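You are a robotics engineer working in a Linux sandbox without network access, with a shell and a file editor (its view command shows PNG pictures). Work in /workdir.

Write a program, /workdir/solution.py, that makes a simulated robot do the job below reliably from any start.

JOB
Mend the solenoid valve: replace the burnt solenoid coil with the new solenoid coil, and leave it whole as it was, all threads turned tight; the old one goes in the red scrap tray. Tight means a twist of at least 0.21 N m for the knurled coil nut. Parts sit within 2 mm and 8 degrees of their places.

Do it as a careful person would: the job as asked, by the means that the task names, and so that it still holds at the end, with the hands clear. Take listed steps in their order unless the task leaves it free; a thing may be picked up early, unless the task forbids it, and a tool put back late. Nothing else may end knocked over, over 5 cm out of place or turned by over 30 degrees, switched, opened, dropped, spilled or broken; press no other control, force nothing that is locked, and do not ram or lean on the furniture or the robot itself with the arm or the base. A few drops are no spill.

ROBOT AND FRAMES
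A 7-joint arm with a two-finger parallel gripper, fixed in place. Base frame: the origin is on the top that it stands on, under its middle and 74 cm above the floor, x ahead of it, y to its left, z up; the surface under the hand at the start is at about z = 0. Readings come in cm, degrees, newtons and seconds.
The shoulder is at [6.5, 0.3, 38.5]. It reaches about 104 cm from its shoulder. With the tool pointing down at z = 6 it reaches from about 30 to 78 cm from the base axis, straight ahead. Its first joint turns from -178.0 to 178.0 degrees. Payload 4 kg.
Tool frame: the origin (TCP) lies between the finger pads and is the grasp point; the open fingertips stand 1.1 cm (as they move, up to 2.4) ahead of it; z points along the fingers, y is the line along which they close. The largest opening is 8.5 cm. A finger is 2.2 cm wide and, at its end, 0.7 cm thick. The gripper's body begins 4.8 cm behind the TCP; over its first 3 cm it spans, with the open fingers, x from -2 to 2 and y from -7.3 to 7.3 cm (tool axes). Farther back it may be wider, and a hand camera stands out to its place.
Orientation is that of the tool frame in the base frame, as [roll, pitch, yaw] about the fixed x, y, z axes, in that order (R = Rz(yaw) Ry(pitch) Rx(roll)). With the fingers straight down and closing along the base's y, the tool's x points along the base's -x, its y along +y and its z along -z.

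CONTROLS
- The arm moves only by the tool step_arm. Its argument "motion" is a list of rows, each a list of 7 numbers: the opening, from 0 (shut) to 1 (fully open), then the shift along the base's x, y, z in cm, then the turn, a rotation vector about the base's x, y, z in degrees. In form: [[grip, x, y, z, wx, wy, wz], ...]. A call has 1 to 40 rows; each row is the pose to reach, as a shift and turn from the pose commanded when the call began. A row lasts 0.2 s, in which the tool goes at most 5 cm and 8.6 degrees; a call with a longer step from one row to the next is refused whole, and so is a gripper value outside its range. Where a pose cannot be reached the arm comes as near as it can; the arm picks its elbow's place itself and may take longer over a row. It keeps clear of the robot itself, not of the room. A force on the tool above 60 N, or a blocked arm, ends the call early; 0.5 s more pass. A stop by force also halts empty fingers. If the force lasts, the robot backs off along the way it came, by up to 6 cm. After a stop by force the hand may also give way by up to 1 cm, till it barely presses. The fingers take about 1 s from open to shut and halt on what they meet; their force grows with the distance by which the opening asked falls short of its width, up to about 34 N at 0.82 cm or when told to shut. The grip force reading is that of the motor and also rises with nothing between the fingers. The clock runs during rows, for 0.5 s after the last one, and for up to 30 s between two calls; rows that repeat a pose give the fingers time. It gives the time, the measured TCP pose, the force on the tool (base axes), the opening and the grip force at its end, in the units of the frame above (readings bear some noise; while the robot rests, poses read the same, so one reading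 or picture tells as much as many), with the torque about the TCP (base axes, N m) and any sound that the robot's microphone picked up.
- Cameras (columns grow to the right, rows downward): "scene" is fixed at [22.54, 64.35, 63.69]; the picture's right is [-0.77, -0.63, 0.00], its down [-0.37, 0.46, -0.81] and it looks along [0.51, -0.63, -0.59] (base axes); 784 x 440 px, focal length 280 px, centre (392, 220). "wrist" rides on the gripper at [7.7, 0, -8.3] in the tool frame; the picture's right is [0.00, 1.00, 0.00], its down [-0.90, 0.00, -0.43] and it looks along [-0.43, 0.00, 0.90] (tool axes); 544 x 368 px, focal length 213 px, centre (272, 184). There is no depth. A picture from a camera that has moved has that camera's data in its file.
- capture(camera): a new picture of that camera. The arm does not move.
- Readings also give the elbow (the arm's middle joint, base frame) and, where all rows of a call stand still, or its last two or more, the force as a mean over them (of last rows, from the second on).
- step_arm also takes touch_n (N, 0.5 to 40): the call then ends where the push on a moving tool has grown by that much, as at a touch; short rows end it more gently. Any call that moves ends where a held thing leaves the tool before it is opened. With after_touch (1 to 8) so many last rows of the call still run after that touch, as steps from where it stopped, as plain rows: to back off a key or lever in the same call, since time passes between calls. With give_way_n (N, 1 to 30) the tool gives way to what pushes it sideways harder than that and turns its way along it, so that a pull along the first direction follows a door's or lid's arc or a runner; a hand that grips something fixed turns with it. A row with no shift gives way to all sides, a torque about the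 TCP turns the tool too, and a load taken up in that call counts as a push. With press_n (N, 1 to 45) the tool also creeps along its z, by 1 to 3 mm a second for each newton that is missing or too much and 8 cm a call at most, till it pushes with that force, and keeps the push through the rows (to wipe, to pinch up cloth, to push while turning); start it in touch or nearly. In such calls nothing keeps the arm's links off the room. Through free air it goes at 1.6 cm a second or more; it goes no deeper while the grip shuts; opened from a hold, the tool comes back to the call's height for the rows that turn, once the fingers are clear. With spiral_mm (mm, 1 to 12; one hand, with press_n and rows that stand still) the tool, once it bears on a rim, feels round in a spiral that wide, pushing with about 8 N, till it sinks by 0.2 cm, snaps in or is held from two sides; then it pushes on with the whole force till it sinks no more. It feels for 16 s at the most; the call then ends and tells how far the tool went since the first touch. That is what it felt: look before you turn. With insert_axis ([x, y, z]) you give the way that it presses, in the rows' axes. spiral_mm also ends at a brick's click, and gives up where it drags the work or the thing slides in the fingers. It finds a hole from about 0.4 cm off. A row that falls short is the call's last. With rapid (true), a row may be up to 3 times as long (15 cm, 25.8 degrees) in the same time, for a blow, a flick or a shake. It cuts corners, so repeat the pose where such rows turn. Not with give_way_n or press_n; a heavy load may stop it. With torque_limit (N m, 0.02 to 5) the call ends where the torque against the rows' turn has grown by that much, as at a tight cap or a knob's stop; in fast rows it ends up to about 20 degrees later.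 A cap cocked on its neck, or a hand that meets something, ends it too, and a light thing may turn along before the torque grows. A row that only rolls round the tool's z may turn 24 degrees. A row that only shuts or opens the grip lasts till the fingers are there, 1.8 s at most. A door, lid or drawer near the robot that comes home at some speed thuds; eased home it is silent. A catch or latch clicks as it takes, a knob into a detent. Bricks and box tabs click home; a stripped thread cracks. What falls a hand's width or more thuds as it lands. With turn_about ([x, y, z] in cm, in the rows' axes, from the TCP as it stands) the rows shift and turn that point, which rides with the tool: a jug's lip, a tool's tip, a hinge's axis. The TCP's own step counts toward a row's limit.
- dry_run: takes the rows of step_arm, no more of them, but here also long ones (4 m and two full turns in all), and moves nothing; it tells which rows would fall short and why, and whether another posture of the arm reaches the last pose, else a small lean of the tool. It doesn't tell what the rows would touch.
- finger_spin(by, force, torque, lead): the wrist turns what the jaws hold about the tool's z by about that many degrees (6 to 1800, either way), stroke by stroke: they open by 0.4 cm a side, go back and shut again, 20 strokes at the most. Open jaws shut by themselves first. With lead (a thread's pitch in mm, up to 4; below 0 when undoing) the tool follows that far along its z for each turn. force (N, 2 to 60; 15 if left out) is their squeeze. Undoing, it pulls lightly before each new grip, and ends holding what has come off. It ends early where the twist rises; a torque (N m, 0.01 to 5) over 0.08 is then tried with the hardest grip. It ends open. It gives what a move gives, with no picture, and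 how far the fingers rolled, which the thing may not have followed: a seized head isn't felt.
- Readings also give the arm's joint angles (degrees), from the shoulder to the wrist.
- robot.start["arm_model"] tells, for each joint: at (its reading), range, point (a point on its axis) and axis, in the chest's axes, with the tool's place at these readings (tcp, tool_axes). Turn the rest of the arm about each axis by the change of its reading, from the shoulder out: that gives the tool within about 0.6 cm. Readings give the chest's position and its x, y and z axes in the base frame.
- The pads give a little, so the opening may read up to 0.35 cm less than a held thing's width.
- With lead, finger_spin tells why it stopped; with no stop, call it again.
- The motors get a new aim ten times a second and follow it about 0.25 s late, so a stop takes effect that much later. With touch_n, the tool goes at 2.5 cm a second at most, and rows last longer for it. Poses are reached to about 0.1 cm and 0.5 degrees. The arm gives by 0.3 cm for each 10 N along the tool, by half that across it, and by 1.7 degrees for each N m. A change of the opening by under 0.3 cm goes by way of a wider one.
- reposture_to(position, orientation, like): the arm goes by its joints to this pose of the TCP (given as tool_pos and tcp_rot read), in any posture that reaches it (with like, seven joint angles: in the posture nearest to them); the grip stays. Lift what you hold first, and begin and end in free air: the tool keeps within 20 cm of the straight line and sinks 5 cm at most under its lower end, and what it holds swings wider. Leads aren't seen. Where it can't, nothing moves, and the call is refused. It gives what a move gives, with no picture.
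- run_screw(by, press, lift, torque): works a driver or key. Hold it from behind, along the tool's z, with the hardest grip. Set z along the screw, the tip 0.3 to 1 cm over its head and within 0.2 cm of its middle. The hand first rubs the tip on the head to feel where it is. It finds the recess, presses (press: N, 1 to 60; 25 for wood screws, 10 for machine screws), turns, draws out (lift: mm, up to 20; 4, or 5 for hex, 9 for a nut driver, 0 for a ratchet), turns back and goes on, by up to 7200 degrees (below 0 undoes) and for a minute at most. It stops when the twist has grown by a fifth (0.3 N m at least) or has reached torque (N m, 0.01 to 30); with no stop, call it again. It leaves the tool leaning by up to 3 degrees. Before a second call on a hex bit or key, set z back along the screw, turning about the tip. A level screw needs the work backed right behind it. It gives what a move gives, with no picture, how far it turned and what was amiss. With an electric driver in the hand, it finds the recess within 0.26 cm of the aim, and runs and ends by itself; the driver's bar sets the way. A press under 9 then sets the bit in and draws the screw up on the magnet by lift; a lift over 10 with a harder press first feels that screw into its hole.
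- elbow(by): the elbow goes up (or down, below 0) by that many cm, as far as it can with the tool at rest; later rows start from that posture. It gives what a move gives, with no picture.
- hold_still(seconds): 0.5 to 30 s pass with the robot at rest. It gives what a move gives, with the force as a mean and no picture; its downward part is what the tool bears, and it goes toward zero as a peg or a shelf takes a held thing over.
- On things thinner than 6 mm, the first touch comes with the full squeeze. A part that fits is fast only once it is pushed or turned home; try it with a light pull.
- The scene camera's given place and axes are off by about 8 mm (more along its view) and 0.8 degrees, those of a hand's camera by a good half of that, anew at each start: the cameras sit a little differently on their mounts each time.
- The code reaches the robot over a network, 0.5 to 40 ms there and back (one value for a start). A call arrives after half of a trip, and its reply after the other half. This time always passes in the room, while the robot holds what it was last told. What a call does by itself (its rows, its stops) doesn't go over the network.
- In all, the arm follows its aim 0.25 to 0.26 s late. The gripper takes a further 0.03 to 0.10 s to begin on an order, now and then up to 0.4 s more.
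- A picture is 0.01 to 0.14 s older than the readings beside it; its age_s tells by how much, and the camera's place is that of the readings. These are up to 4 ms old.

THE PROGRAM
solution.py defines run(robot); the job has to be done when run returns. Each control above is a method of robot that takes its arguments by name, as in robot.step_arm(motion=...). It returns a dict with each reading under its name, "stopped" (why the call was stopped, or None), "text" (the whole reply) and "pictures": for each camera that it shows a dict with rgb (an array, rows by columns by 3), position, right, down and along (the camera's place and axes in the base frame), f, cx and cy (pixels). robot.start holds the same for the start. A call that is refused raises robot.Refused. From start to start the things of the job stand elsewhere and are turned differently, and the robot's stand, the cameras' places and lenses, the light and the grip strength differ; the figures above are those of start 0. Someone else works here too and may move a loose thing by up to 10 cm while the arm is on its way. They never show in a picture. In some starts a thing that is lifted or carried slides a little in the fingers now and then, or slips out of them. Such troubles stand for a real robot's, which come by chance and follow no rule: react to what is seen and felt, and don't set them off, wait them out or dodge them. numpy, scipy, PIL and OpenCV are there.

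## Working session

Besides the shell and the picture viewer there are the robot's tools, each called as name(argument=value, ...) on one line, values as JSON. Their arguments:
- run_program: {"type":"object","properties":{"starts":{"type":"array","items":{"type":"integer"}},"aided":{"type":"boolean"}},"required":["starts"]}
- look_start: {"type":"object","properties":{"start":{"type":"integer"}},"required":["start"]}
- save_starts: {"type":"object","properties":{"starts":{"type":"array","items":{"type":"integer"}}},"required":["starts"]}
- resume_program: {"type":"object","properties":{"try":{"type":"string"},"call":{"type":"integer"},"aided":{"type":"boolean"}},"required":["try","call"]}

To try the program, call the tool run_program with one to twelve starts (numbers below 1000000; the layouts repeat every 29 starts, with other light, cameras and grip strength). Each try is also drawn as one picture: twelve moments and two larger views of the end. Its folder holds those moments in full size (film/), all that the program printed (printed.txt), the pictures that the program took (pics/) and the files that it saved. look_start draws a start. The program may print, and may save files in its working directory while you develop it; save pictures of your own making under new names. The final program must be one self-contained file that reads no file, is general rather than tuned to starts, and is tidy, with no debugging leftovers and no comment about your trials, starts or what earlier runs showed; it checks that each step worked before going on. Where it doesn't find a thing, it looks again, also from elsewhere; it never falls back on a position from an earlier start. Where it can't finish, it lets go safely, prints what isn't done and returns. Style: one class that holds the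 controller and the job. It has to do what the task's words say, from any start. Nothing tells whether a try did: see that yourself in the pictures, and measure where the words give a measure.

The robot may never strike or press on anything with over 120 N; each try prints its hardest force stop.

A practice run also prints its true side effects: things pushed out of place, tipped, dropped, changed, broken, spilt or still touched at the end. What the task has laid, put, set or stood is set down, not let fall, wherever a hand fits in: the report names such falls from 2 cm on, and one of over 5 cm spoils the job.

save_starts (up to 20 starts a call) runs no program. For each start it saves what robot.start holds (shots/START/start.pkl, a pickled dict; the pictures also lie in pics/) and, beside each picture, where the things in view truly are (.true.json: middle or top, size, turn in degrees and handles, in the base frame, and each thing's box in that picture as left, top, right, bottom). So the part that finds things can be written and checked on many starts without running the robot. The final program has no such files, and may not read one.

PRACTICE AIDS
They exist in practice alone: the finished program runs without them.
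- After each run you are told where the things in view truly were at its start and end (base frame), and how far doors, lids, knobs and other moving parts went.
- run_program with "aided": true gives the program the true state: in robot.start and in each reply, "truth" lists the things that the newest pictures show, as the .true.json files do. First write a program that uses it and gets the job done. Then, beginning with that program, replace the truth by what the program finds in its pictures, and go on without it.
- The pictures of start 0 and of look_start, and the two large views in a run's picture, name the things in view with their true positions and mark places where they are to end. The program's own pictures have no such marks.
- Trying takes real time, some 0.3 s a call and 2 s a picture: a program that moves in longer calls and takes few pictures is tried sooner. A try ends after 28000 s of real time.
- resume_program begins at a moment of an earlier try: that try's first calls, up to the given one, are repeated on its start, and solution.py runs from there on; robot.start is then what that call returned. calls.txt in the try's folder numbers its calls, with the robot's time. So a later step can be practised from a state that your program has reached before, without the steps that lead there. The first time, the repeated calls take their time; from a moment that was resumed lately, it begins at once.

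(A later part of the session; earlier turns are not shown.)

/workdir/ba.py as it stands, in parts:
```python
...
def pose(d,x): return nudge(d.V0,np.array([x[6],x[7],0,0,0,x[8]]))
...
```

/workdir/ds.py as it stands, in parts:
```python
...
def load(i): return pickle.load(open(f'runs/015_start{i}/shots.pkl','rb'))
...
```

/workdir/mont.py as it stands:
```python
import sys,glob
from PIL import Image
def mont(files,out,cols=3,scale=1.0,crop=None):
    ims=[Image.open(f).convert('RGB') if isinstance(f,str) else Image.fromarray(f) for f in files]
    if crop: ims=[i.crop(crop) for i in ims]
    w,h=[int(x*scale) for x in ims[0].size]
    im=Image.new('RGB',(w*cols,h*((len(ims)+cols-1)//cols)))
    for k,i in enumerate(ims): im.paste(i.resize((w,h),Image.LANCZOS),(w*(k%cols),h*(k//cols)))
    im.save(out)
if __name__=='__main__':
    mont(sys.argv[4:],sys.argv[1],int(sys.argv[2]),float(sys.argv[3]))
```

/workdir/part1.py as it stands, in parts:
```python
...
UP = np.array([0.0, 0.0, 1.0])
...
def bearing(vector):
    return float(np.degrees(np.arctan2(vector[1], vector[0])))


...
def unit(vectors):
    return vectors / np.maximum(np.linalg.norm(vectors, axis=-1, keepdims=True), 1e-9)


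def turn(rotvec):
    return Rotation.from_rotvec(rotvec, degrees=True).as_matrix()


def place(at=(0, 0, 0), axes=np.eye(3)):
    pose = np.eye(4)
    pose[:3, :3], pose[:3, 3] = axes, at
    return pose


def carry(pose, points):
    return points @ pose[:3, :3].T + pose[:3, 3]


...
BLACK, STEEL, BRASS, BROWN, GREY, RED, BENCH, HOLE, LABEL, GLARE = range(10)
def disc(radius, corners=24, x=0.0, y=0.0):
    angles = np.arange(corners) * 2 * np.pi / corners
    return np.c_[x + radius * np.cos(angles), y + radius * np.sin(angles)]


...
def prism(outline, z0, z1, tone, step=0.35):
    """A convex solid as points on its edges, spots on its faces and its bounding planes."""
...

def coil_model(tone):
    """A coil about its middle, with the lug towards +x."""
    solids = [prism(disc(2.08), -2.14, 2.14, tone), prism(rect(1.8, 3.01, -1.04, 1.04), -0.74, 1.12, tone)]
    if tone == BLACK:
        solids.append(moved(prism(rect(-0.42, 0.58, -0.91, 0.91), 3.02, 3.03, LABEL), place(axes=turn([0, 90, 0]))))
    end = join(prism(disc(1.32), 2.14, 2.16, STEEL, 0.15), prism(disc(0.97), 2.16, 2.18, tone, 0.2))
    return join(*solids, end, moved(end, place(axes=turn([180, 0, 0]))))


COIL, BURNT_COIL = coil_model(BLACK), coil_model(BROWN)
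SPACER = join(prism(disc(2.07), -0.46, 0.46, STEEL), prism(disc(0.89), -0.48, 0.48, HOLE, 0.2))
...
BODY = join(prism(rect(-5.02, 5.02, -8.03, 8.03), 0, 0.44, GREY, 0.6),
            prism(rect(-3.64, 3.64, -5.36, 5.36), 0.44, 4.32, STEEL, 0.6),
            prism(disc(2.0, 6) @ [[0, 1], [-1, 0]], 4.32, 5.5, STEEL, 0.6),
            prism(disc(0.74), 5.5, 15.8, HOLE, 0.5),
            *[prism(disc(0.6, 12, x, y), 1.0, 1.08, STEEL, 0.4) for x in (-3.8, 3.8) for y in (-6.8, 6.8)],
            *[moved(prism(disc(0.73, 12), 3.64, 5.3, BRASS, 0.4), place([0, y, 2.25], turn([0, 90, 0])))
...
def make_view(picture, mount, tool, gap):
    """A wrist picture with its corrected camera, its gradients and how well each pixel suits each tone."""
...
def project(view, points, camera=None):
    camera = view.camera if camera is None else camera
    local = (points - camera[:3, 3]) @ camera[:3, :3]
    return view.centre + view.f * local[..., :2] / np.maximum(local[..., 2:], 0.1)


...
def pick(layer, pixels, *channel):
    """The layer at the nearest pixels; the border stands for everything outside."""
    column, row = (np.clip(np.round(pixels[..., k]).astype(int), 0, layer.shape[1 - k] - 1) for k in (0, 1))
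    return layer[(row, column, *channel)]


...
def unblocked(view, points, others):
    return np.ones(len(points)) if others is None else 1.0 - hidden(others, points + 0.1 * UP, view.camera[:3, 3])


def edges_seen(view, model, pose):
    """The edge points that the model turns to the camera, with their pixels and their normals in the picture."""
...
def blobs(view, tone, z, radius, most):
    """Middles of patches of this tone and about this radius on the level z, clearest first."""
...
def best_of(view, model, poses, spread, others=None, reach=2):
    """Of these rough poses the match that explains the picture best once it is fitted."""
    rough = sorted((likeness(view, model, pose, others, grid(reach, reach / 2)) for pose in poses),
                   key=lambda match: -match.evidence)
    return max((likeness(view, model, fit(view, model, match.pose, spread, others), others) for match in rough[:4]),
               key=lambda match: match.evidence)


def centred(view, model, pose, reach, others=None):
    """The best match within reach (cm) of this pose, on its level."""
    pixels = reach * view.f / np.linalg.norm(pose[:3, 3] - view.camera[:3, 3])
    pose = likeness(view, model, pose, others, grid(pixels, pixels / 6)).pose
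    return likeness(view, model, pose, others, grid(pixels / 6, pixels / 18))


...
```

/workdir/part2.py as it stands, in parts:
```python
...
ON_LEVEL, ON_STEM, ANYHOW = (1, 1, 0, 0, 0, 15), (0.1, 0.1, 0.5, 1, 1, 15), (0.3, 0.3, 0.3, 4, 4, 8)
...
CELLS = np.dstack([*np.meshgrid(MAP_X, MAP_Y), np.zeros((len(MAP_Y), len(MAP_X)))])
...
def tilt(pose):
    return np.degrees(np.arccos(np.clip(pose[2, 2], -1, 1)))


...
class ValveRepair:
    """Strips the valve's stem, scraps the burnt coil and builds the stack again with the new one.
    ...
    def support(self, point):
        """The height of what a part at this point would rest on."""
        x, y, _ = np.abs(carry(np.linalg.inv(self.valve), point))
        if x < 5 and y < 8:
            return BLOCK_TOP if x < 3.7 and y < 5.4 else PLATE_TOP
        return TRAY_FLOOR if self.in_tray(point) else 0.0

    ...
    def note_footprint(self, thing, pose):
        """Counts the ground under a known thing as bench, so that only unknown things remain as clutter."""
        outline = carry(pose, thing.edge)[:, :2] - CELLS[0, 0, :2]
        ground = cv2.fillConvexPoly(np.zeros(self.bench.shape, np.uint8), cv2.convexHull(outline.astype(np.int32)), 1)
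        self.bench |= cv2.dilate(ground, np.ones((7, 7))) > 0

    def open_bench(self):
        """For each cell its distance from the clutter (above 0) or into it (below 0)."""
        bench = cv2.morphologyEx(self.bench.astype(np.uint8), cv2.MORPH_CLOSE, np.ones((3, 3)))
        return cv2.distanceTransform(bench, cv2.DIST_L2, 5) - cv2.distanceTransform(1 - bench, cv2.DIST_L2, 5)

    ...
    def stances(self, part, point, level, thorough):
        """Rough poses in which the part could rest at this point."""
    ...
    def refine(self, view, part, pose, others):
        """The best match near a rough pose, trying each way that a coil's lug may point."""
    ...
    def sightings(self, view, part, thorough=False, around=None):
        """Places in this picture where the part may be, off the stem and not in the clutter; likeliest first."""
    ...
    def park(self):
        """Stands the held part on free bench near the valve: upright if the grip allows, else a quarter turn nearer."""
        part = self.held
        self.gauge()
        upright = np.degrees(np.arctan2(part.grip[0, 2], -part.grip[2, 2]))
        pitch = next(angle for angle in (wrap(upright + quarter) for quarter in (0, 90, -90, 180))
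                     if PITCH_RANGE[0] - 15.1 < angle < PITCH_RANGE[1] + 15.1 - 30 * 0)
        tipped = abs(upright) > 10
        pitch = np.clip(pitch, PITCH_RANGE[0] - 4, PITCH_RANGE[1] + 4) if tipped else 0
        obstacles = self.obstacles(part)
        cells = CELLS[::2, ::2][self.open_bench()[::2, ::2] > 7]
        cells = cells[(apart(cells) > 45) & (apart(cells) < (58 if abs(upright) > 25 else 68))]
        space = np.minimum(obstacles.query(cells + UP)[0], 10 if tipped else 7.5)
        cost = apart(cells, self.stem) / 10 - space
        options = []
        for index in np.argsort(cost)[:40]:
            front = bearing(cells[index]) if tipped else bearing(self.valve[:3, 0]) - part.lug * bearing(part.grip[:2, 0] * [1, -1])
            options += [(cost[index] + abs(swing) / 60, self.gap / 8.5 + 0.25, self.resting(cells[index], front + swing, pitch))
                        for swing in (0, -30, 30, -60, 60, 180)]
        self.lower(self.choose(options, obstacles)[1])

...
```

View /workdir/v/a.png

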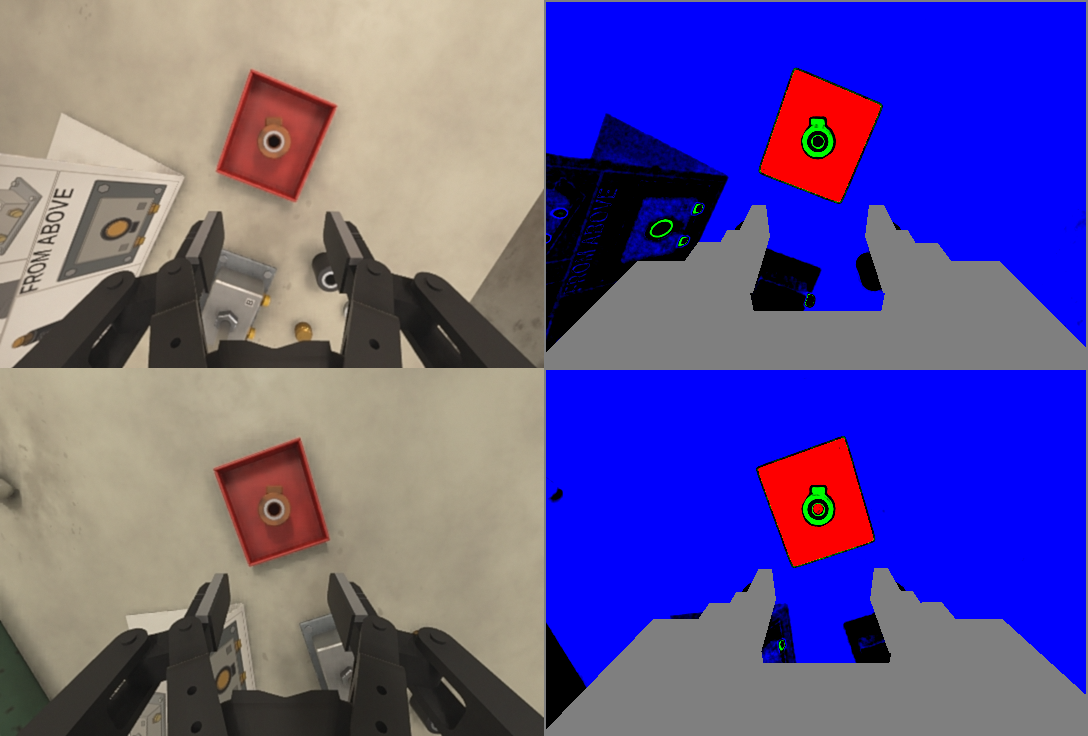

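```bash
cd /workdir && cat > off.py <<'E'
import pickle, numpy as np
exec(open('part1.py').read()+open('part2.py').read())
np.set_printoptions(precision=2, suppress=True, linewidth=200)
from mont import mont
def shots(run): return pickle.load(open(f'runs/{run}/shots.pkl','rb'))
def view_of(x): return make_view(x['pic'],x['mount'],place(x['p'],x['R']),x['gap'])
def job_at(S,n,bench=True):
    job=ValveRepair(Bag(start=None)); x=S[n]; job.mount=x['mount']; job.valve=x['valve']
    for p in job.parts+[job.tray]:
        p.pose=x['poses'][p.name]
    if bench:
        for y in S[:n+1]:
            v=view_of(y); job.bench|=pick(v.bench,project(v,CELLS))
    job.note_footprint(BODY,job.valve)
    for p in job.parts+[job.tray]:
        if p.pose is not None and p.pose[2,3]<5: job.note_footprint(p.model,p.pose)
    return job,view_of(x)
def show(m): return f'q{m.quality:.2f} c{m.colour:.2f} e{m.evidence:.0f} {m.pose[:3,3]} y{bearing(m.pose[:3,0]):.0f} t{tilt(m.pose):.0f}'
def draw(view, items, size=400, pad=8):
    P = np.vstack([edges_seen(view, m, pose)[1] for m, pose in items])
    c = (P.min(0) + P.max(0)) / 2; h = (P.max(0) - P.min(0)).max() / 2 + pad
    s = size / (2*h)
    M = np.array([[s, 0, -(c[0]-h) * s], [0, s, -(c[1]-h) * s]])
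    im = cv2.warpAffine(view.image.clip(0,255).astype(np.uint8), M, (size,size), flags=cv2.INTER_CUBIC)
    for p in P @ M[:, :2].T + M[:, 2]: cv2.circle(im, tuple(np.round(p).astype(int)), 1, (0, 255, 0), -1)
    return im
E
cat > t10.py <<'E'
from off import *
S=shots('018_start4'); job,v=job_at(S,23); part=job.burnt
others=job.others(part)
pts=blobs(v,BROWN,2.14,2.4,20); print(pts, unblocked(v,pts,others), pick(job.open_bench(),pts-CELLS[0,0]), job.support(pts[0]))
m=centred(v,part.model,job.stances(part,pts[0],.4,False)[0],1.26); print(show(m))
m=job.refine(v,part,m.pose,others); print(show(m))
print([show(m) for m in job.sightings(v,part)])
mont([draw(v,[(part.model,m.pose)])],'v/a.png',1)
E
OMP_NUM_THREADS=1 python3 t10.py
```

```text
[[ 73.77 -32.8    2.14]
 [ 70.77  -6.4    2.14]] [1. 1.] [17.  -5.6] 0.4
q0.60 c-0.04 e63 [ 73.25 -32.35   2.54] y0 t0
q0.65 c0.02 e71 [ 73.22 -32.32   2.54] y-21 t0
[]
```

```bash
cd /workdir && cat > t10.py <<'E'
from off import *
for run,n in (('018_start4',23),):
  S=shots(run); job,v=job_at(S,n); part=job.burnt
  P=place([73.3,-32.3,2.54],turn(-23*UP))
  m=best_of(v,part.model,[P],ON_LEVEL); print(show(m)); P=m.pose
  sh=np.log(v.image+8); sh=np.dstack([sh[...,1],sh[...,0]-sh[...,1],sh[...,1]-sh[...,2]]); sh-=np.median(sh[v.bench],axis=0)
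  for r in np.arange(0,2.6,.15):
    px=project(v,carry(P,np.c_[disc(r),np.full(24,2.15)]))
    print(round(r,2),pick(sh,px).mean(0),pick(v.tones,px).mean(0)[[BROWN,STEEL,HOLE,BLACK,RED]])
  mont([draw(v,[(part.model,m.pose)])],'v/a.png',1)
E
OMP_NUM_THREADS=1 python3 t10.py
```

```text
q0.66 c0.03 e72 [ 73.22 -32.32   2.54] y-21 t0
0.0 [-1.91  0.06 -0.16] [-1.   -1.    1.    0.55 -1.  ]
0.15 [-1.91  0.06 -0.15] [-1.   -1.    0.78  0.51 -1.  ]
0.3 [-1.93  0.08 -0.13] [-1.   -1.    0.94 -0.42 -1.  ]
0.45 [-1.96  0.2  -0.05] [-1.  -1.   0.9 -1.  -1. ]
0.6 [-1.68  0.31  0.07] [-0.91 -1.   -0.66 -1.   -1.  ]
0.75 [-1.06  0.26  0.05] [ 0.88 -1.    0.52 -1.   -1.  ]
0.9 [-0.48  0.14 -0.02] [-0.56 -1.    1.   -1.   -1.  ]
1.05 [-0.11  0.05 -0.07] [-1.   -0.88  1.   -1.   -1.  ]
1.2 [-0.1   0.07 -0.06] [-1.   -0.94  1.   -1.   -1.  ]
1.35 [-0.31  0.18  0.02] [ 0.35 -1.    0.99 -1.   -1.  ]
1.5 [-0.5   0.3   0.15] [ 1.   -1.   -0.37 -1.   -1.  ]
1.65 [-0.52  0.34  0.2 ] [ 0.95 -1.   -0.9  -1.   -1.  ]
1.8 [-0.54  0.36  0.21] [ 0.94 -1.   -0.98 -1.   -1.  ]
1.95 [-0.62  0.4   0.18] [ 0.14 -1.   -1.   -1.   -1.  ]
2.1 [-0.8   0.52  0.13] [-0.8 -1.  -1.  -1.  -0.8]
2.25 [-0.91  0.64  0.05] [-0.75 -1.   -1.   -1.    0.55]
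2.4 [-0.93  0.68  0.  ] [-0.75 -1.   -1.   -1.    0.75]
2.55 [-0.93  0.7  -0.01] [-0.75 -1.   -1.   -1.    0.75]
```

View /workdir/v/a.png

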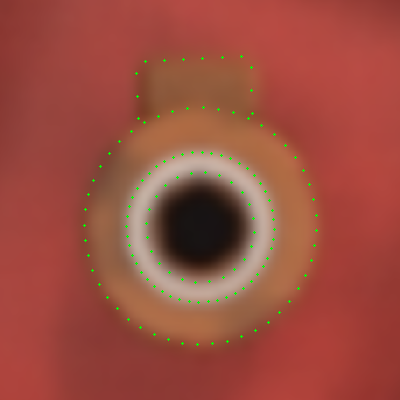

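```bash
cd /workdir && python3 - <<'E'
s=open('part1.py').read()
s=s.replace('''def coil_model(tone):
    """A coil about its middle, with the lug towards +x."""''','''def coil_model(tone, ring, bore):
    """A coil in these tones, about its middle, with the lug towards +x."""''')
s=s.replace("prism(disc(1.32), 2.14, 2.16, STEEL, 0.15), prism(disc(0.97), 2.16, 2.18, tone, 0.2)","prism(disc(1.32), 2.14, 2.16, ring, 0.15), prism(disc(0.97), 2.16, 2.18, bore, 0.2)")
s=s.replace("coil_model(BLACK), coil_model(BROWN)","coil_model(BLACK, STEEL, BLACK), coil_model(BROWN, HOLE, HOLE)")
open('part1.py','w').write(s)
s=open('part2.py').read()
s=s.replace(" + 15.1 - 30 * 0)"," + 15.1)")
open('part2.py','w').write(s)
E
OMP_NUM_THREADS=1 python3 t10.py | head -1; cat part1.py part2.py dev.py > solution.py
```

```text
q0.94 c0.72 e100 [ 73.22 -32.32   2.54] y-21 t0
```

run_program(starts=[0,1,2,3,4,5,6,7,8,9,10,11], aided=true)

```text
start 0: the program ran to its end; ended at 493 s after 296 calls; force stops 0; side effects: none; picture: runs/019_start0/film.png
truly, at the start (base frame, cm): solenoid coil middle [53.4, -3.5, 2.2], turned 136.0 degrees; coil spacer middle [52.3, -15.6, 10.3], turned -45.0 degrees; solenoid coil middle [52.0, -15.9, 12.8], turned -45.0 degrees; knurled coil nut middle [52.3, -15.6, 15.8], turned -45.0 degrees; burnt solenoid coil middle [52.0, -15.9, 7.7], turned -45.0 degrees; red scrap tray top [73.5, -32.5, 0.4], turned -45.0 degrees; leaflet middle [70.3, 6.7, 13.3], turned -53.0 degrees
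truly, at the end (base frame, cm): solenoid coil middle [52.0, -15.9, 7.7], turned -45.0 degrees; coil spacer middle [46.1, 3.9, 0.5], turned -45.0 degrees; solenoid coil middle [51.7, -32.3, 2.2], turned -45.0 degrees; knurled coil nut middle [41.9, -23.9, 0.9], turned 122.0 degrees; burnt solenoid coil middle [73.5, -32.6, 2.6], turned 66.0 degrees; red scrap tray top [73.5, -32.5, 0.4], turned -45.0 degrees; leaflet middle [70.3, 6.7, 13.3], turned -53.0 degrees; scrap tray middle [73.5, -32.5, 1.5], turned -45.0 degrees
Stopped: the new coil does not sit right. Not done: fit the new coil; fit the spacer; fit the sound coil; screw the nut tight; check the valve.
real 517 troubles ["the new coil is no longer where it was') ", "new coil does not sit right') "]

start 1: the program ran to its end; ended at 478 s after 286 calls; force stops 0; side effects: none; picture: runs/019_start1/film.png
truly, at the start (base frame, cm): solenoid coil middle [42.0, 13.1, 2.2], turned -67.0 degrees; coil spacer middle [43.8, 31.1, 10.3], turned 45.0 degrees; solenoid coil middle [44.2, 30.8, 12.8], turned 45.0 degrees; knurled coil nut middle [43.8, 31.1, 15.8], turned 45.0 degrees; burnt solenoid coil middle [44.2, 30.8, 7.7], turned 45.0 degrees; red scrap tray top [60.8, 52.3, 0.4], turned 45.0 degrees; leaflet middle [19.5, 40.9, 13.3], turned 35.0 degrees
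truly, at the end (base frame, cm): solenoid coil middle [44.2, 30.8, 7.7], turned 45.0 degrees; coil spacer middle [52.6, 12.6, 0.5], turned 43.0 degrees; solenoid coil middle [60.3, 29.7, 2.2], turned 45.0 degrees; knurled coil nut middle [54.1, 21.9, 0.9], turned -102.0 degrees; burnt solenoid coil middle [60.7, 52.5, 2.6], turned 129.0 degrees; red scrap tray top [60.8, 52.3, 0.4], turned 45.0 degrees; leaflet middle [19.5, 40.9, 13.3], turned 35.0 degrees; scrap tray middle [60.8, 52.3, 1.5], turned 45.0 degrees
Stopped: the new coil does not sit right. Not done: fit the new coil; fit the spacer; fit the sound coil; screw the nut tight; check the valve.
real 495 troubles ["the spacer slipped out of the fingers') ", "new coil does not sit right') "]

start 2: the program ran to its end; ended at 470 s after 284 calls; force stops 0; side effects: none; picture: runs/019_start2/film.png
truly, at the start (base frame, cm): solenoid coil middle [32.2, 49.7, 2.2], turned 20.0 degrees; coil spacer middle [19.0, 53.0, 10.3], turned 90.0 degrees; solenoid coil middle [19.5, 53.0, 12.8], turned 90.0 degrees; knurled coil nut middle [19.0, 53.0, 15.8], turned 90.0 degrees; burnt solenoid coil middle [19.5, 53.0, 7.7], turned 90.0 degrees; red scrap tray top [16.0, 80.0, 0.4], turned 90.0 degrees; leaflet middle [-15.6, 46.0, 13.3], turned 88.0 degrees
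truly, at the end (base frame, cm): solenoid coil middle [19.5, 53.0, 7.7], turned 90.0 degrees; coil spacer middle [28.1, 38.0, 0.5], turned 90.0 degrees; solenoid coil middle [6.5, 58.2, 2.2], turned 90.0 degrees; knurled coil nut middle [6.0, 48.1, 0.9], turned -48.0 degrees; burnt solenoid coil middle [16.2, 80.4, 2.6], turned 166.0 degrees; red scrap tray top [16.0, 80.0, 0.4], turned 90.0 degrees; scrap tray middle [16.0, 80.0, 1.5], turned 90.0 degrees; leaflet middle [-15.6, 46.0, 13.3], turned 88.0 degrees
Stopped: the new coil does not sit right. Not done: fit the new coil; fit the spacer; fit the sound coil; screw the nut tight; check the valve.
real 523 troubles ["new coil does not sit right') "]

start 3: the program ran to its end; ended at 483 s after 277 calls; force stops 0; side effects: none; picture: runs/019_start3/film.png
truly, at the start (base frame, cm): solenoid coil middle [33.5, 37.8, 2.2], turned 99.0 degrees; coil spacer middle [19.0, 53.0, 10.3], turned 90.0 degrees; solenoid coil middle [19.5, 53.0, 12.8], turned 90.0 degrees; knurled coil nut middle [19.0, 53.0, 15.8], turned 90.0 degrees; burnt solenoid coil middle [19.5, 53.0, 7.7], turned 90.0 degrees; red scrap tray top [16.0, 80.0, 0.4], turned 90.0 degrees
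truly, at the end (base frame, cm): solenoid coil middle [19.5, 53.0, 7.7], turned 91.0 degrees; coil spacer middle [30.2, 46.1, 0.5], turned 90.0 degrees; solenoid coil middle [40.5, 47.8, 2.2], turned 90.0 degrees; knurled coil nut middle [32.1, 54.0, 0.9], turned -47.0 degrees; burnt solenoid coil middle [16.1, 79.9, 2.6], turned 168.0 degrees; red scrap tray top [16.0, 80.0, 0.4], turned 90.0 degrees; leaflet middle [-1.9, 48.0, 13.3], turned 85.0 degrees; scrap tray middle [16.0, 80.0, 1.5], turned 90.0 degrees
Stopped: the new coil does not sit right. Not done: fit the new coil; fit the spacer; fit the sound coil; screw the nut tight; check the valve.
real 502 troubles ["new coil does not sit right') "]

start 4: the program ran to its end; ended at 462 s after 280 calls; force stops 0; side effects: none; picture: runs/019_start4/film.png
truly, at the start (base frame, cm): solenoid coil middle [43.3, -1.5, 2.2], turned 29.0 degrees; coil spacer middle [52.3, -15.6, 10.3], turned -45.0 degrees; solenoid coil middle [52.0, -15.9, 12.8], turned -45.0 degrees; knurled coil nut middle [52.3, -15.6, 15.8], turned -45.0 degrees; burnt solenoid coil middle [52.0, -15.9, 7.7], turned -45.0 degrees; red scrap tray top [73.5, -32.5, 0.4], turned -45.0 degrees; scrap tray middle [73.5, -32.5, 1.5], turned -45.0 degrees
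truly, at the end (base frame, cm): solenoid coil middle [52.0, -15.9, 7.7], turned -45.0 degrees; coil spacer middle [38.1, -32.0, 0.5], turned -45.0 degrees; solenoid coil middle [51.6, -32.3, 2.2], turned -45.0 degrees; knurled coil nut middle [41.9, -24.1, 0.9], turned 123.0 degrees; burnt solenoid coil middle [73.6, -32.5, 2.6], turned 66.0 degrees; red scrap tray top [73.5, -32.5, 0.4], turned -45.0 degrees; leaflet middle [68.5, 4.3, 13.3], turned -52.0 degrees; scrap tray middle [73.5, -32.5, 1.5], turned -45.0 degrees
Stopped: the new coil does not sit right. Not done: fit the new coil; fit the spacer; fit the sound coil; screw the nut tight; check the valve.
real 486 troubles ["new coil does not sit right') "]

start 5: the program ran to its end; ended at 365 s after 200 calls; force stops 0; side effects: none; picture: runs/019_start5/film.png
truly, at the start (base frame, cm): solenoid coil middle [55.3, 17.7, 2.2], turned 156.0 degrees; coil spacer middle [48.0, 26.0, 10.3], turned 0.0 degrees; solenoid coil middle [48.0, 25.5, 12.8], turned 0.0 degrees; knurled coil nut middle [48.0, 26.0, 15.8], turned 0.0 degrees; burnt solenoid coil middle [48.0, 25.5, 7.7], turned 0.0 degrees; red scrap tray top [75.0, 29.0, 0.4], turned 0.0 degrees
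truly, at the end (base frame, cm): solenoid coil middle [55.3, 17.7, 2.2], turned 156.0 degrees; coil spacer middle [38.0, 38.0, 0.5], turned 1.0 degrees; solenoid coil middle [48.0, 39.5, 2.2], turned 0.0 degrees; knurled coil nut middle [46.1, 11.9, 0.9], turned 166.0 degrees; burnt solenoid coil middle [75.0, 29.2, 2.6], turned 112.0 degrees; red scrap tray top [75.0, 29.0, 0.4], turned 0.0 degrees; leaflet middle [51.8, 59.7, 13.3], turned -17.0 degrees; scrap tray middle [75.0, 29.0, 1.5], turned 0.0 degrees
Stopped: the new coil is not to be found. Not done: fit the new coil; fit the spacer; fit the sound coil; screw the nut tight; check the valve.
real 389 troubles ["new coil is not to be found') "]

start 6: the program ran to its end; ended at 463 s after 275 calls; force stops 0; side effects: none; picture: runs/019_start6/film.png
truly, at the start (base frame, cm): solenoid coil middle [42.3, -2.6, 2.2], turned -14.0 degrees; coil spacer middle [52.3, -15.6, 10.3], turned -45.0 degrees; solenoid coil middle [52.0, -15.9, 12.8], turned -45.0 degrees; knurled coil nut middle [52.3, -15.6, 15.8], turned -45.0 degrees; burnt solenoid coil middle [52.0, -15.9, 7.7], turned -45.0 degrees; red scrap tray top [73.5, -32.5, 0.4], turned -45.0 degrees; leaflet middle [62.0, 4.9, 13.3], turned -56.0 degrees
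truly, at the end (base frame, cm): solenoid coil middle [52.0, -15.9, 7.7], turned -45.0 degrees; coil spacer middle [42.0, -33.9, 0.5], turned -45.0 degrees; solenoid coil middle [51.8, -32.3, 2.2], turned -45.0 degrees; knurled coil nut middle [41.9, -24.2, 0.9], turned 121.0 degrees; burnt solenoid coil middle [73.8, -32.6, 2.6], turned 66.0 degrees; red scrap tray top [73.5, -32.5, 0.4], turned -45.0 degrees; leaflet middle [62.0, 4.9, 13.3], turned -56.0 degrees; scrap tray middle [73.5, -32.5, 1.5], turned -45.0 degrees
Stopped: the new coil does not sit right. Not done: fit the new coil; fit the spacer; fit the sound coil; screw the nut tight; check the valve.
real 517 troubles ["new coil does not sit right') "]

start 7: the program ran to its end; ended at 478 s after 294 calls; force stops 0; side effects: none; picture: runs/019_start7/film.png
truly, at the start (base frame, cm): solenoid coil middle [37.9, 30.0, 2.2], turned 99.0 degrees; coil spacer middle [34.0, 48.0, 10.3], turned 90.0 degrees; solenoid coil middle [34.5, 48.0, 12.8], turned 90.0 degrees; knurled coil nut middle [34.0, 48.0, 15.8], turned 90.0 degrees; burnt solenoid coil middle [34.5, 48.0, 7.7], turned 90.0 degrees; red scrap tray top [31.0, 75.0, 0.4], turned 90.0 degrees
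truly, at the end (base frame, cm): solenoid coil middle [34.5, 48.0, 7.7], turned 90.0 degrees; coil spacer middle [48.1, 25.9, 0.5], turned 91.0 degrees; solenoid coil middle [48.8, 36.0, 2.2], turned 90.0 degrees; knurled coil nut middle [44.8, 44.2, 0.9], turned -20.0 degrees; burnt solenoid coil middle [31.0, 74.8, 2.6], turned 159.0 degrees; red scrap tray top [31.0, 75.0, 0.4], turned 90.0 degrees; leaflet middle [12.7, 49.0, 13.3], turned 93.0 degrees; scrap tray middle [31.0, 75.0, 1.5], turned 90.0 degrees
Stopped: the new coil does not sit right. Not done: fit the new coil; fit the spacer; fit the sound coil; screw the nut tight; check the valve.
real 531 troubles ["the coil nut slipped out of the fingers') ", "the sound coil slipped out of the fingers'", "new coil does not sit right') "]

start 8: the program ran to its end; ended at 469 s after 284 calls; force stops 0; side effects: none; picture: runs/019_start8/film.png
truly, at the start (base frame, cm): solenoid coil middle [27.8, 41.9, 2.2], turned 100.0 degrees; coil spacer middle [19.0, 53.0, 10.3], turned 90.0 degrees; solenoid coil middle [19.5, 53.0, 12.8], turned 90.0 degrees; knurled coil nut middle [19.0, 53.0, 15.8], turned 90.0 degrees; burnt solenoid coil middle [19.5, 53.0, 7.7], turned 90.0 degrees; red scrap tray top [16.0, 80.0, 0.4], turned 90.0 degrees
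truly, at the end (base frame, cm): solenoid coil middle [19.5, 53.0, 7.7], turned 90.0 degrees; coil spacer middle [6.0, 46.0, 0.5], turned 90.0 degrees; solenoid coil middle [6.4, 56.1, 2.2], turned 90.0 degrees; knurled coil nut middle [32.2, 54.1, 0.9], turned -47.0 degrees; burnt solenoid coil middle [15.9, 79.8, 2.6], turned 168.0 degrees; red scrap tray top [16.0, 80.0, 0.4], turned 90.0 degrees; scrap tray middle [16.0, 80.0, 1.5], turned 90.0 degrees; leaflet middle [-15.7, 45.5, 13.3], turned 79.0 degrees
Stopped: the new coil does not sit right. Not done: fit the new coil; fit the spacer; fit the sound coil; screw the nut tight; check the valve.
real 485 troubles ["new coil does not sit right') "]

start 9: the program ran to its end; ended at 409 s after 207 calls; force stops 0; side effects: none; picture: runs/019_start9/film.png
truly, at the start (base frame, cm): solenoid coil middle [16.9, 70.4, 2.2], turned 99.0 degrees; coil spacer middle [26.0, 52.0, 10.3], turned -90.0 degrees; solenoid coil middle [25.5, 52.0, 12.8], turned -90.0 degrees; knurled coil nut middle [26.0, 52.0, 15.8], turned -90.0 degrees; burnt solenoid coil middle [25.5, 52.0, 7.7], turned -90.0 degrees; red scrap tray top [29.0, 25.0, 0.4], turned -90.0 degrees
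truly, at the end (base frame, cm): solenoid coil middle [14.9, 57.6, 1.9], turned 165.0 degrees; coil spacer middle [37.8, 40.0, 0.5], turned -90.0 degrees; solenoid coil middle [39.5, 52.1, 2.2], turned -90.0 degrees; knurled coil nut middle [11.7, 52.0, 0.9], turned -43.0 degrees; burnt solenoid coil middle [29.3, 25.4, 2.6], turned 133.0 degrees; red scrap tray top [29.0, 25.0, 0.4], turned -90.0 degrees; leaflet middle [56.3, 61.5, 13.3], turned -85.0 degrees; scrap tray middle [29.0, 25.0, 1.5], turned -90.0 degrees
Stopped: the new coil is not to be found. Not done: fit the new coil; fit the spacer; fit the sound coil; screw the nut tight; check the valve.
real 446 troubles ["the new coil slipped out of the fingers') ", "new coil is not to be found') "]

start 10: the program ran to its end; ended at 470 s after 281 calls; force stops 0; side effects: none; picture: runs/019_start10/film.png
truly, at the start (base frame, cm): solenoid coil middle [61.3, 37.5, 2.2], turned -143.0 degrees; coil spacer middle [55.2, 18.4, 10.3], turned -135.0 degrees; solenoid coil middle [54.8, 18.7, 12.8], turned -135.0 degrees; knurled coil nut middle [55.2, 18.4, 15.8], turned -135.0 degrees; burnt solenoid coil middle [54.8, 18.7, 7.7], turned -135.0 degrees; red scrap tray top [38.2, -2.8, 0.4], turned -135.0 degrees
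truly, at the end (base frame, cm): solenoid coil middle [54.8, 18.7, 7.7], turned -135.0 degrees; coil spacer middle [52.0, 36.0, 0.5], turned -135.0 degrees; solenoid coil middle [55.5, 2.3, 2.2], turned -135.0 degrees; knurled coil nut middle [45.8, 28.0, 0.9], turned -89.0 degrees; burnt solenoid coil middle [38.7, -2.7, 2.6], turned 86.0 degrees; red scrap tray top [38.2, -2.8, 0.4], turned -135.0 degrees; leaflet middle [84.9, 6.3, 13.3], turned -139.0 degrees; scrap tray middle [38.2, -2.8, 1.5], turned -135.0 degrees
Stopped: the new coil does not sit right. Not done: fit the new coil; fit the spacer; fit the sound coil; screw the nut tight; check the valve.
real 528 troubles ["new coil does not sit right') "]

start 11: the program ran to its end; ended at 453 s after 277 calls; force stops 0; side effects: none; picture: runs/019_start11/film.png
truly, at the start (base frame, cm): solenoid coil middle [44.4, 23.7, 2.2], turned 145.0 degrees; coil spacer middle [36.8, 31.1, 10.3], turned 45.0 degrees; solenoid coil middle [37.1, 30.8, 12.8], turned 45.0 degrees; knurled coil nut middle [36.8, 31.1, 15.8], turned 45.0 degrees; burnt solenoid coil middle [37.1, 30.8, 7.7], turned 45.0 degrees; red scrap tray top [53.7, 52.3, 0.4], turned 45.0 degrees; scrap tray middle [53.7, 52.3, 1.5], turned 45.0 degrees; leaflet middle [10.4, 54.0, 13.3], turned 47.0 degrees
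truly, at the end (base frame, cm): solenoid coil middle [37.1, 30.8, 7.7], turned 45.0 degrees; coil spacer middle [54.1, 32.0, 0.5], turned 44.0 degrees; solenoid coil middle [24.4, 39.6, 2.2], turned 45.0 degrees; knurled coil nut middle [32.2, 43.9, 0.9], turned -109.0 degrees; burnt solenoid coil middle [54.0, 52.7, 2.6], turned 134.0 degrees; red scrap tray top [53.7, 52.3, 0.4], turned 45.0 degrees; scrap tray middle [53.7, 52.3, 1.5], turned 45.0 degrees; leaflet middle [10.4, 54.0, 13.3], turned 47.0 degrees
Stopped: the new coil does not sit right. Not done: fit the new coil; fit the spacer; fit the sound coil; screw the nut tight; check the valve.
real 469 troubles ["new coil does not sit right') "]
```

```bash
cd /workdir && awk '/put_on/{f=1} f' runs/019_start4/log.txt | head -48 | cut -c1-170;  awk '/put_on/{f=1} f' runs/019_start5/log.txt | head -14 | cut -c1-170; awk '/put_on/{f=1} f' runs/019_start9/log.txt | head -40 | cut -c1-170
```

```text
 282.6 put_on(new coil) -> !!RuntimeError('the new coil does not sit right') 
 282.6  fetch(new coil) ->  
 282.6   take(new coil) ->  [43.2  -1.13  7.12]y-61t0
 282.6    find(new coil) ->  [43.05 -1.14  2.14]y-62t0
 282.6     look_at([43.03 -1.14  0.  ],22,None) -> view [38.19  0.94 21.93]y-24t180 F[0.3, 0.2, 0.0] T-0.03 g5.88 0.1 q[18, 19, 21, 126, -12, 37, -13]
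 286.1      #24
 286.1     sightings(view,new coil,False) -> (q1.09/c0.97@[43.05 -1.14  2.14]y-62t0) 
 286.1     sightings(view,new coil,False,[43.05 -1.14  2.14]) -> (q1.09/c0.97@[43.05 -1.14  2.14]y-62t0) 
 286.1    choose() -> (0.75,[43.05 -1.14  5.09]y-62t180) 
 290.6    #25
 290.6    move() -> False [43.01 -1.1   5.14]y-62t180 F[-0.1, 0.1, -0.2] T-0.01 g6.4 0.0 q[5, 48, 10, 122, -35, 14, -26]
 296.4    clasp(new coil) ->  [43.01 -1.13  5.11]y-62t180 F[0.2, 0.4, -0.4] T0.01 g4.2 39.0 q[5, 48, 10, 122, -35, 13, -26]
 297.9    move() -> False [43.2  -1.14 10.09]y-62t180 F[0.3, 0.8, -2.2] T-0.02 g4.2 38.6 q[10, 41, 17, 122, -31, 22, -29]
 299.8   gauge() -> True [43.17 -1.16  7.12]y-60t0 grip [0.02 0.04 2.97]y-1t180 gap 4.2
 299.8    #26
 299.8  slide_down(new coil) ->  
 299.8   hover(new coil) ->  
 299.8    move() -> False [43.   -1.19 22.31]y-62t180 F[-0.3, 0.2, -2.8] T-0.02 g4.2 39.4 q[20, 25, 30, 117, -18, 43, -40]
 306.0    gauge() -> True [ 52.41 -15.65  19.17]y-135t0 grip [ 0.07 -0.02  2.94]y-1t180 gap 4.2
 306.0     #27
 309.5   move() -> False [ 52.28 -15.55  11.32]y-136t179 F[0.8, -0.4, -3.1] T0.0 g4.2 39.1 q[6, 52, 40, 99, -45, 46, -80]
 317.3  move() -> False [ 52.22 -15.5   19.82]y-136t179 F[0.3, 0.9, -0.8] T0.0 g5.94 0.2 q[10, 44, 48, 97, -38, 56, -84]
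 319.8  seen_on_stem(new coil) -> True [ 52.29 -15.59   7.65]y-133t0
 319.8   move() -> False [ 52.2  -15.52  22.06]y-136t179 F[0.0, -0.1, -0.4] T-0.01 g5.94 0.0 q[11, 42, 49, 96, -37, 59, -86]
 322.1   #28
 322.1  fetch(new coil) ->  
 322.1   take(new coil) ->  [ 52.34 -15.66  19.46]y-133t0
 322.1    find(new coil) ->  [ 52.29 -15.59   7.65]y-133t0
 322.1     seen_on_stem(new coil) -> True [ 52.29 -15.59   7.65]y-133t0
 323.5      #29
 327.9    move() -> False [ 52.33 -15.61  11.37]y-133t180 F[0.8, -0.3, 0.8] T0.04 g6.04 0.0 q[6, 52, 40, 99, -44, 46, -77]
 330.6    clasp(new coil) ->  [ 52.33 -15.6   11.29]y-133t180 F[0.2, -0.1, 0.9] T-0.01 g4.19 39.1 q[6, 52, 40, 99, -44, 46, -77]
 332.1    move() -> False [ 52.34 -15.64  23.1 ]y-133t180 F[0.2, -0.4, -2.2] T0.0 g4.19 38.8 q[10, 41, 48, 94, -34, 60, -85]
 335.0   gauge() -> True [ 52.34 -15.59  19.48]y-133t0 grip [-0.04  0.05  3.62]y0t180 gap 4.19
 335.0    #30
 335.0  slide_down(new coil) ->  
 335.0   hover(new coil) ->  
 336.2    gauge() -> True [ 52.28 -15.7   19.35]y-135t0 grip [-0.03  0.    3.64]y0t180 gap 4.19
 336.2     #31
 340.9   move() -> False [ 52.29 -15.64  11.31]y-135t180 F[-0.5, -0.6, -1.4] T0.0 g4.19 39.5 q[6, 52, 41, 99, -45, 46, -78]
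 348.7  move() -> False [ 52.23 -15.83  19.87]y-135t180 F[-0.6, 0.3, -0.1] T0.03 g5.91 0.1 q[9, 44, 46, 96, -38, 56, -84]
 351.2  seen_on_stem(new coil) -> True [ 52.29 -15.59   7.65]y-135t0
 351.2   move() -> False [ 52.27 -15.8   21.9 ]y-135t180 F[-0.1, 1.0, -0.3] T0.03 g5.91 0.0 q[10, 42, 48, 95, -36, 59, -85]
 353.4   #32
 353.4  fetch(new coil) ->  
 353.4   take(new coil) ->  [ 52.42 -15.58  19.52]y-135t0
 353.4    find(new coil) ->  [ 52.29 -15.59   7.65]y-135t0
 353.4     seen_on_stem(new coil) -> True [ 52.29 -15.59   7.65]y-135t0
 291.5 put_on(new coil) -> !!RuntimeError('the new coil is not to be found') 
 291.5  fetch(new coil) -> !!RuntimeError('the new coil is not to be found') 
 291.5   take(new coil) -> !!RuntimeError('the new coil is not to be found') [55.17 17.33  2.14]y66t0
 291.5    find(new coil) -> !!RuntimeError('the new coil is not to be found') [55.17 17.33  2.14]y66t0
 291.5     look_at([55.17 17.33  0.  ],22,None) -> view [50.07 15.46 21.99]y21t180 F[0.6, 0.1, -0.1] T-0.01 g5.9 0.0 q[28, 33, 13, 98, -9, 49, 10]
 294.2      #24
 294.2     sightings(view,new coil,False) -> () 
 294.2     look_at([55.17 17.33  0.  ],36,None) -> view [50.05 15.35 35.95]y21t180 F[-0.1, -0.5, 1.3] T-0.01 g5.9 0.0 q[28, 24, 14, 86, -6, 71, 7]
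 294.2      move() -> False [49.98 15.52 36.19]y21t180 F[-0.1, -0.1, 0.0] T0.01 g5.9 0.0 q[29, 24, 14, 85, -6, 72, 7]
 297.8      #25
 297.8     sightings(view,new coil,False) -> (q1.07/c0.91@[55.18 17.33  2.14]y66t0) 
 297.8     look_at([55.18 17.33  2.14],22) -> view [49.96 15.29 22.02]y21t180 F[-1.3, -0.8, 0.6] T0.02 g5.9 0.1 q[28, 33, 13, 99, -10, 49, 11]
 301.6      #26
 301.6     sightings(view,new coil,False,[55.18 17.33  2.14]) -> () 
 282.4 put_on(new coil) -> !!InterruptedError('the new coil slipped out of the fingers') 
 282.4  fetch(new coil) ->  
 282.4   take(new coil) ->  [16.41 70.31  6.99]y9t0
 282.4    find(new coil) ->  [16.44 70.37  2.14]y8t0
 282.4     look_at([16.43 70.37  0.  ],22,None) -> view [12.3  66.61 21.95]y41t180 F[-0.1, -0.4, 0.1] T-0.01 g5.9 0.0 q[84, 60, -2, 43, 1, 77, -44]
 286.7      #24
 286.7     sightings(view,new coil,False) -> (q1.09/c0.94@[16.44 70.37  2.14]y8t0) 
 286.7     sightings(view,new coil,False,[16.44 70.37  2.14]) -> (q1.09/c0.94@[16.44 70.37  2.14]y8t0) 
 286.7    choose() -> (0.75,[16.44 70.37  5.09]y8t180) 
 291.1    #25
 291.1    move() -> False [16.29 70.16  5.09]y8t180 F[0.4, 0.6, 0.0] T-0.01 g6.38 0.0 q[82, 79, 3, 31, -4, 70, -72]
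 295.8    clasp(new coil) ->  [16.39 70.38  5.18]y8t180 F[0.2, -0.2, 2.3] T-0.01 g4.21 39.1 q[82, 79, 4, 30, -3, 71, -72]
 297.4    move() -> False [16.41 70.31 10.03]y8t180 F[0.1, 0.1, -2.0] T0.02 g4.21 39.4 q[82, 75, 4, 30, -3, 75, -72]
 299.3   gauge() -> True [16.46 70.32  6.98]y9t1 grip [0.03 0.   3.06]y-1t179 gap 4.21
 299.3    #26
 299.3  slide_down(new coil) -> !!InterruptedError('the new coil slipped out of the fingers') 
 299.3   hover(new coil) -> !!InterruptedError('the new coil slipped out of the fingers') 
 299.3    move() -> !!InterruptedError('the new coil slipped out of the fingers') [16.44 70.36 22.39]y8t180 F[0.4, 0.4, 0.8] T0.01 g0.0 31.4 q[82, 70, 4, 19, -3, 91, -73]
 304.9 recover() ->  
 306.5 put_on(new coil) -> !!RuntimeError('the new coil is not to be found') 
 306.5  fetch(new coil) -> !!RuntimeError('the new coil is not to be found') 
 306.5   take(new coil) -> !!RuntimeError('the new coil is not to be found') [16.49 70.37 19.35]y9t1
 306.5    find(new coil) -> !!RuntimeError('the new coil is not to be found') [16.49 70.37 19.35]y9t1
 306.5     look_at([16.49 70.37  0.  ],22,None) -> view [11.18 69.43 22.  ]y8t180 F[-0.1, -1.1, 0.4] T-0.02 g5.16 0.0 q[86, 66, 3, 29, -3, 86, -76]
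 306.5      move() -> False [16.52 70.41 25.51]y8t180 F[-0.1, -0.3, 0.3] T0.01 g5.16 0.1 q[82, 72, 4, 8, -3, 99, -73]
 310.1      #27
 310.1     sightings(view,new coil,False) -> () 
 310.1     sightings(view,new coil,True) -> (q0.67/c0.68@[15.52 58.34  2.1 ]y-93t90) 
 310.1     look_at([15.52 58.34  2.1 ],22) -> view [10.07 57.59 21.95]y8t180 F[0.5, 0.5, -0.4] T0.02 g5.16 0.0 q[87, 45, 2, 73, -2, 61, -76]
 313.9      #28
 313.9     sightings(view,new coil,True,[15.52 58.34  2.1 ]) -> (q0.65/c0.77@[15.34 58.14  1.6 ]y-96t81) 
 313.9     look_at([16.49 70.37  0.  ],36,None) -> view [12.32 66.99 35.99]y38t180 F[-0.5, 0.1, 0.0] T0.03 g5.16 0.1 q[84, 62, -2, 12, 2, 106, -46]
 313.9      move() -> False [ 9.85 57.58 35.85]y8t180 F[-0.8, 0.5, -0.7] T0.02 g5.16 0.1 q[87, 39, 3, 59, -2, 82, -77]
 317.9      #29
 317.9     sightings(view,new coil,False) -> () 
 317.9     sightings(view,new coil,True) -> (q0.62/c0.88@[14.75 58.08  2.1 ]y-112t90) 
 317.9     look_at([30.49 70.37  0.  ],34,0) -> view [25.7  67.64 34.03]y30t165 F[0.0, -0.6, 0.3] T0.0 g5.16 0.0 q[80, 53, 4, 37, 8, 80, -48]
 323.1      #30
 323.1     sightings(view,new coil,False) -> () 
 323.1     sightings(view,new coil,True) -> (q0.54/c0.58@[15.23 58.03  2.1 ]y-93t90) 
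```

```bash
cd /workdir && cat > t10.py <<'E'
from off import *
S=shots('019_start5'); job,v=job_at(S,24); part=job.new
others=job.others(part)
pts=blobs(v,BLACK,2.14,2.4,20); print(pts, unblocked(v,pts,others), pick(job.open_bench(),pts-CELLS[0,0]))
T=shots('019_start9')
print([t for t in T[28]['truth'] if 'coil' in t['name']])
mont([S[24]['pic']['rgb'],((v.tones[...,BLACK]+1)*127).astype(np.uint8),T[28]['pic']['rgb'],T[29]['pic']['rgb']],'v/a.png',2)
E
OMP_NUM_THREADS=1 python3 t10.py
```

```text
[[ 48.26  39.56   2.14]
 [ 54.86  19.76   2.14]
 [ 45.86  27.56   2.14]
 [ 41.66 -31.24   2.14]
 [ 47.66  21.56   2.14]
 [ 39.26  32.36   2.14]
 [ 12.86  11.96   2.14]
 [ 63.26 -15.04   2.14]
 [ 39.26  37.16   2.14]] [0. 1. 0. 1. 1. 0. 1. 1. 1.] [ 10.19  27.36  22.38 -20.    27.36  20.58   6.4   -4.    15.79]
[{'name': 'solenoid coil', 'centre': [14.9, 57.6, 1.9], 'size': [4.2, 5.2, 4.3], 'yaw': 165.0, 'tilt': 90, 'foot_top_z': [-0.9, 4.8]}, {'name': 'coil spacer', 'centre': [37.8, 40.0, 0.5], 'size': [4.2, 4.2, 0.9], 'yaw': -90.0, 'tilt': 0, 'foot_top_z': [0.0, 0.9]}, {'name': 'solenoid coil', 'centre': [39.5, 52.1, 2.2], 'size': [4.2, 5.2, 4.3], 'yaw': -90.0, 'tilt': 0, 'foot_top_z': [0.0, 4.3]}, {'name': 'knurled coil nut', 'centre': [11.7, 52.0, 0.9], 'size': [3.0, 3.0, 1.7], 'yaw': -43.0, 'tilt': 0, 'foot_top_z': [0.0, 1.7]}, {'name': 'burnt solenoid coil', 'centre': [29.3, 25.4, 2.6], 'size': [4.2, 5.2, 4.3], 'yaw': 133.0, 'tilt': 0, 'foot_top_z': [0.4, 4.7]}]
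```

View /workdir/v/a.png

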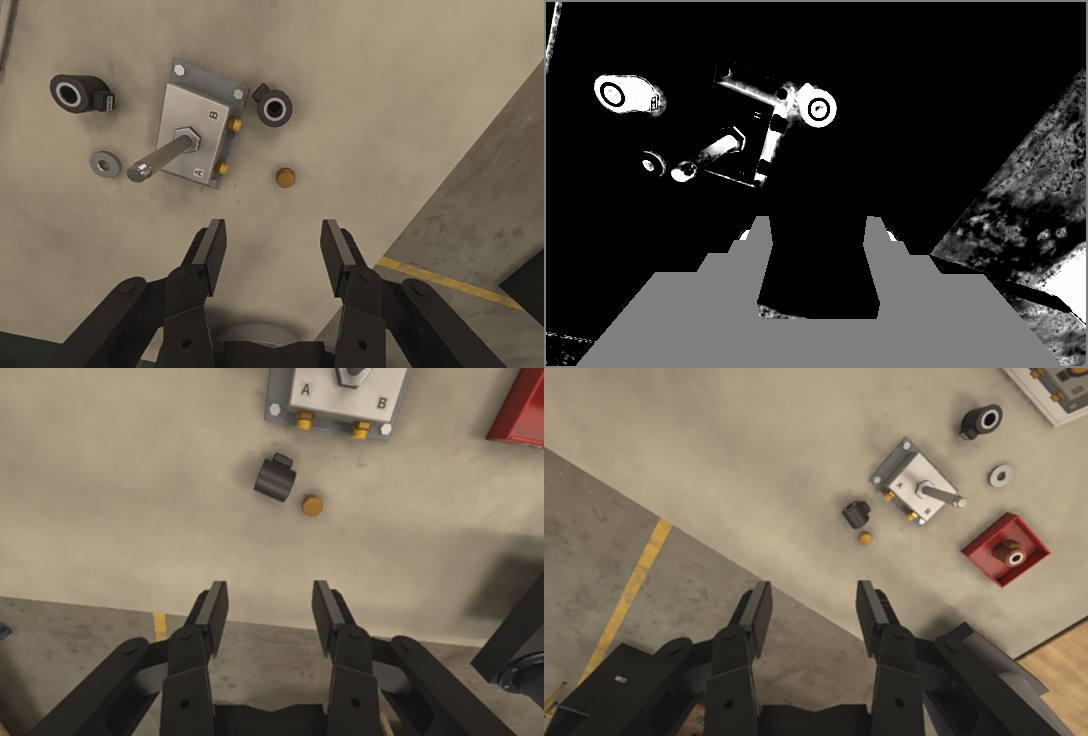

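```bash
cd /workdir && cat > t10.py <<'E'
from off import *
S=shots('019_start9'); job,v=job_at(S,28); part=job.new; part.fell=True
ms=job.sightings(v,part,True); print([show(m) for m in ms])
ims=[draw(v,[(part.model,ms[0].pose)])]
best=[]
for az in range(0,360,15):
  for roll in (-110,110):
    P=place([15,57.6,2.08],turn(az*UP)@turn([0,-90,0])@turn(roll*UP))
    best.append(centred(v,COIL,P,1))
best.sort(key=lambda m:-m.evidence)
for m in best[:2]:
    m=best_of(v,COIL,[m.pose],ON_LEVEL); print(show(m),m.pose[:3,2]); ims.append(draw(v,[(COIL,m.pose)]))
mont(ims,'v/a.png',3)
E
OMP_NUM_THREADS=1 python3 t10.py
```

```text
['q0.65 c0.77 e67 [15.34 58.14  1.6 ] y-96 t81']
q0.97 c0.96 e104 [14.52 57.73  2.08] y-14 t90 [0.24 0.97 0.  ]
q0.89 c0.91 e96 [14.52 57.73  2.08] y-15 t90 [-0.26 -0.97  0.  ]
```

View /workdir/v/a.png

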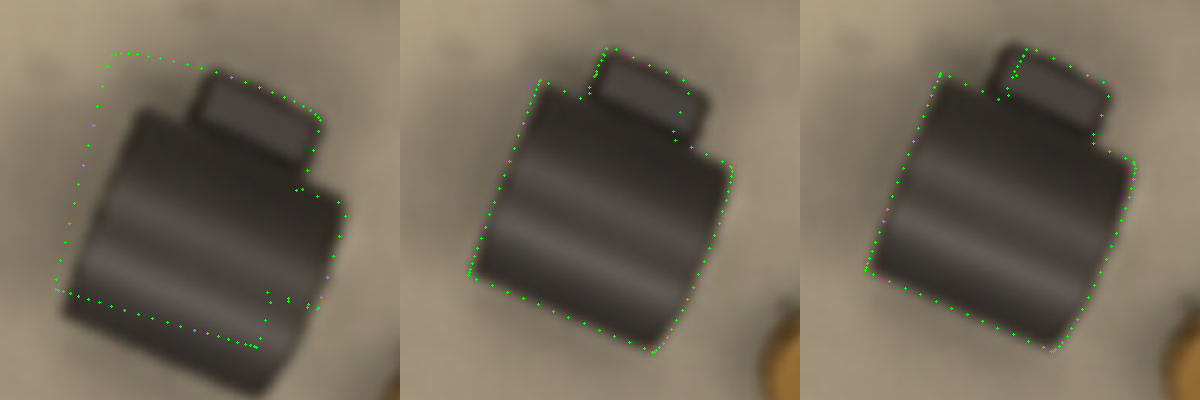

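```bash
cd /workdir && cat > t10.py <<'E'
from off import *
S=shots('019_start9')
P=place([14.52,57.73,2.08],turn(76*UP)@turn([0,90,0]))
ims=[]
for n in range(27,len(S)):
    v=view_of(S[n]); c=project(v,P[:3,3]); d=v.camera[:3,3]-P[:3,3]; h=4*213/np.linalg.norm(d)
    if not(0<c[0]<544 and 0<c[1]<368): continue
    s=110/h; M=np.array([[s,0,110-c[0]*s],[0,s,110-c[1]*s]])
    im=cv2.warpAffine(S[n]['pic']['rgb'],M,(220,220),flags=cv2.INTER_CUBIC)
    cv2.putText(im,f'{n} {unit(d)@P[:3,2]:.2f}',(2,14),0,.5,(255,255,0)); ims.append(im)
mont(ims,'v/a.png',6)
E
OMP_NUM_THREADS=1 python3 t10.py
```

```text
(no output)
```

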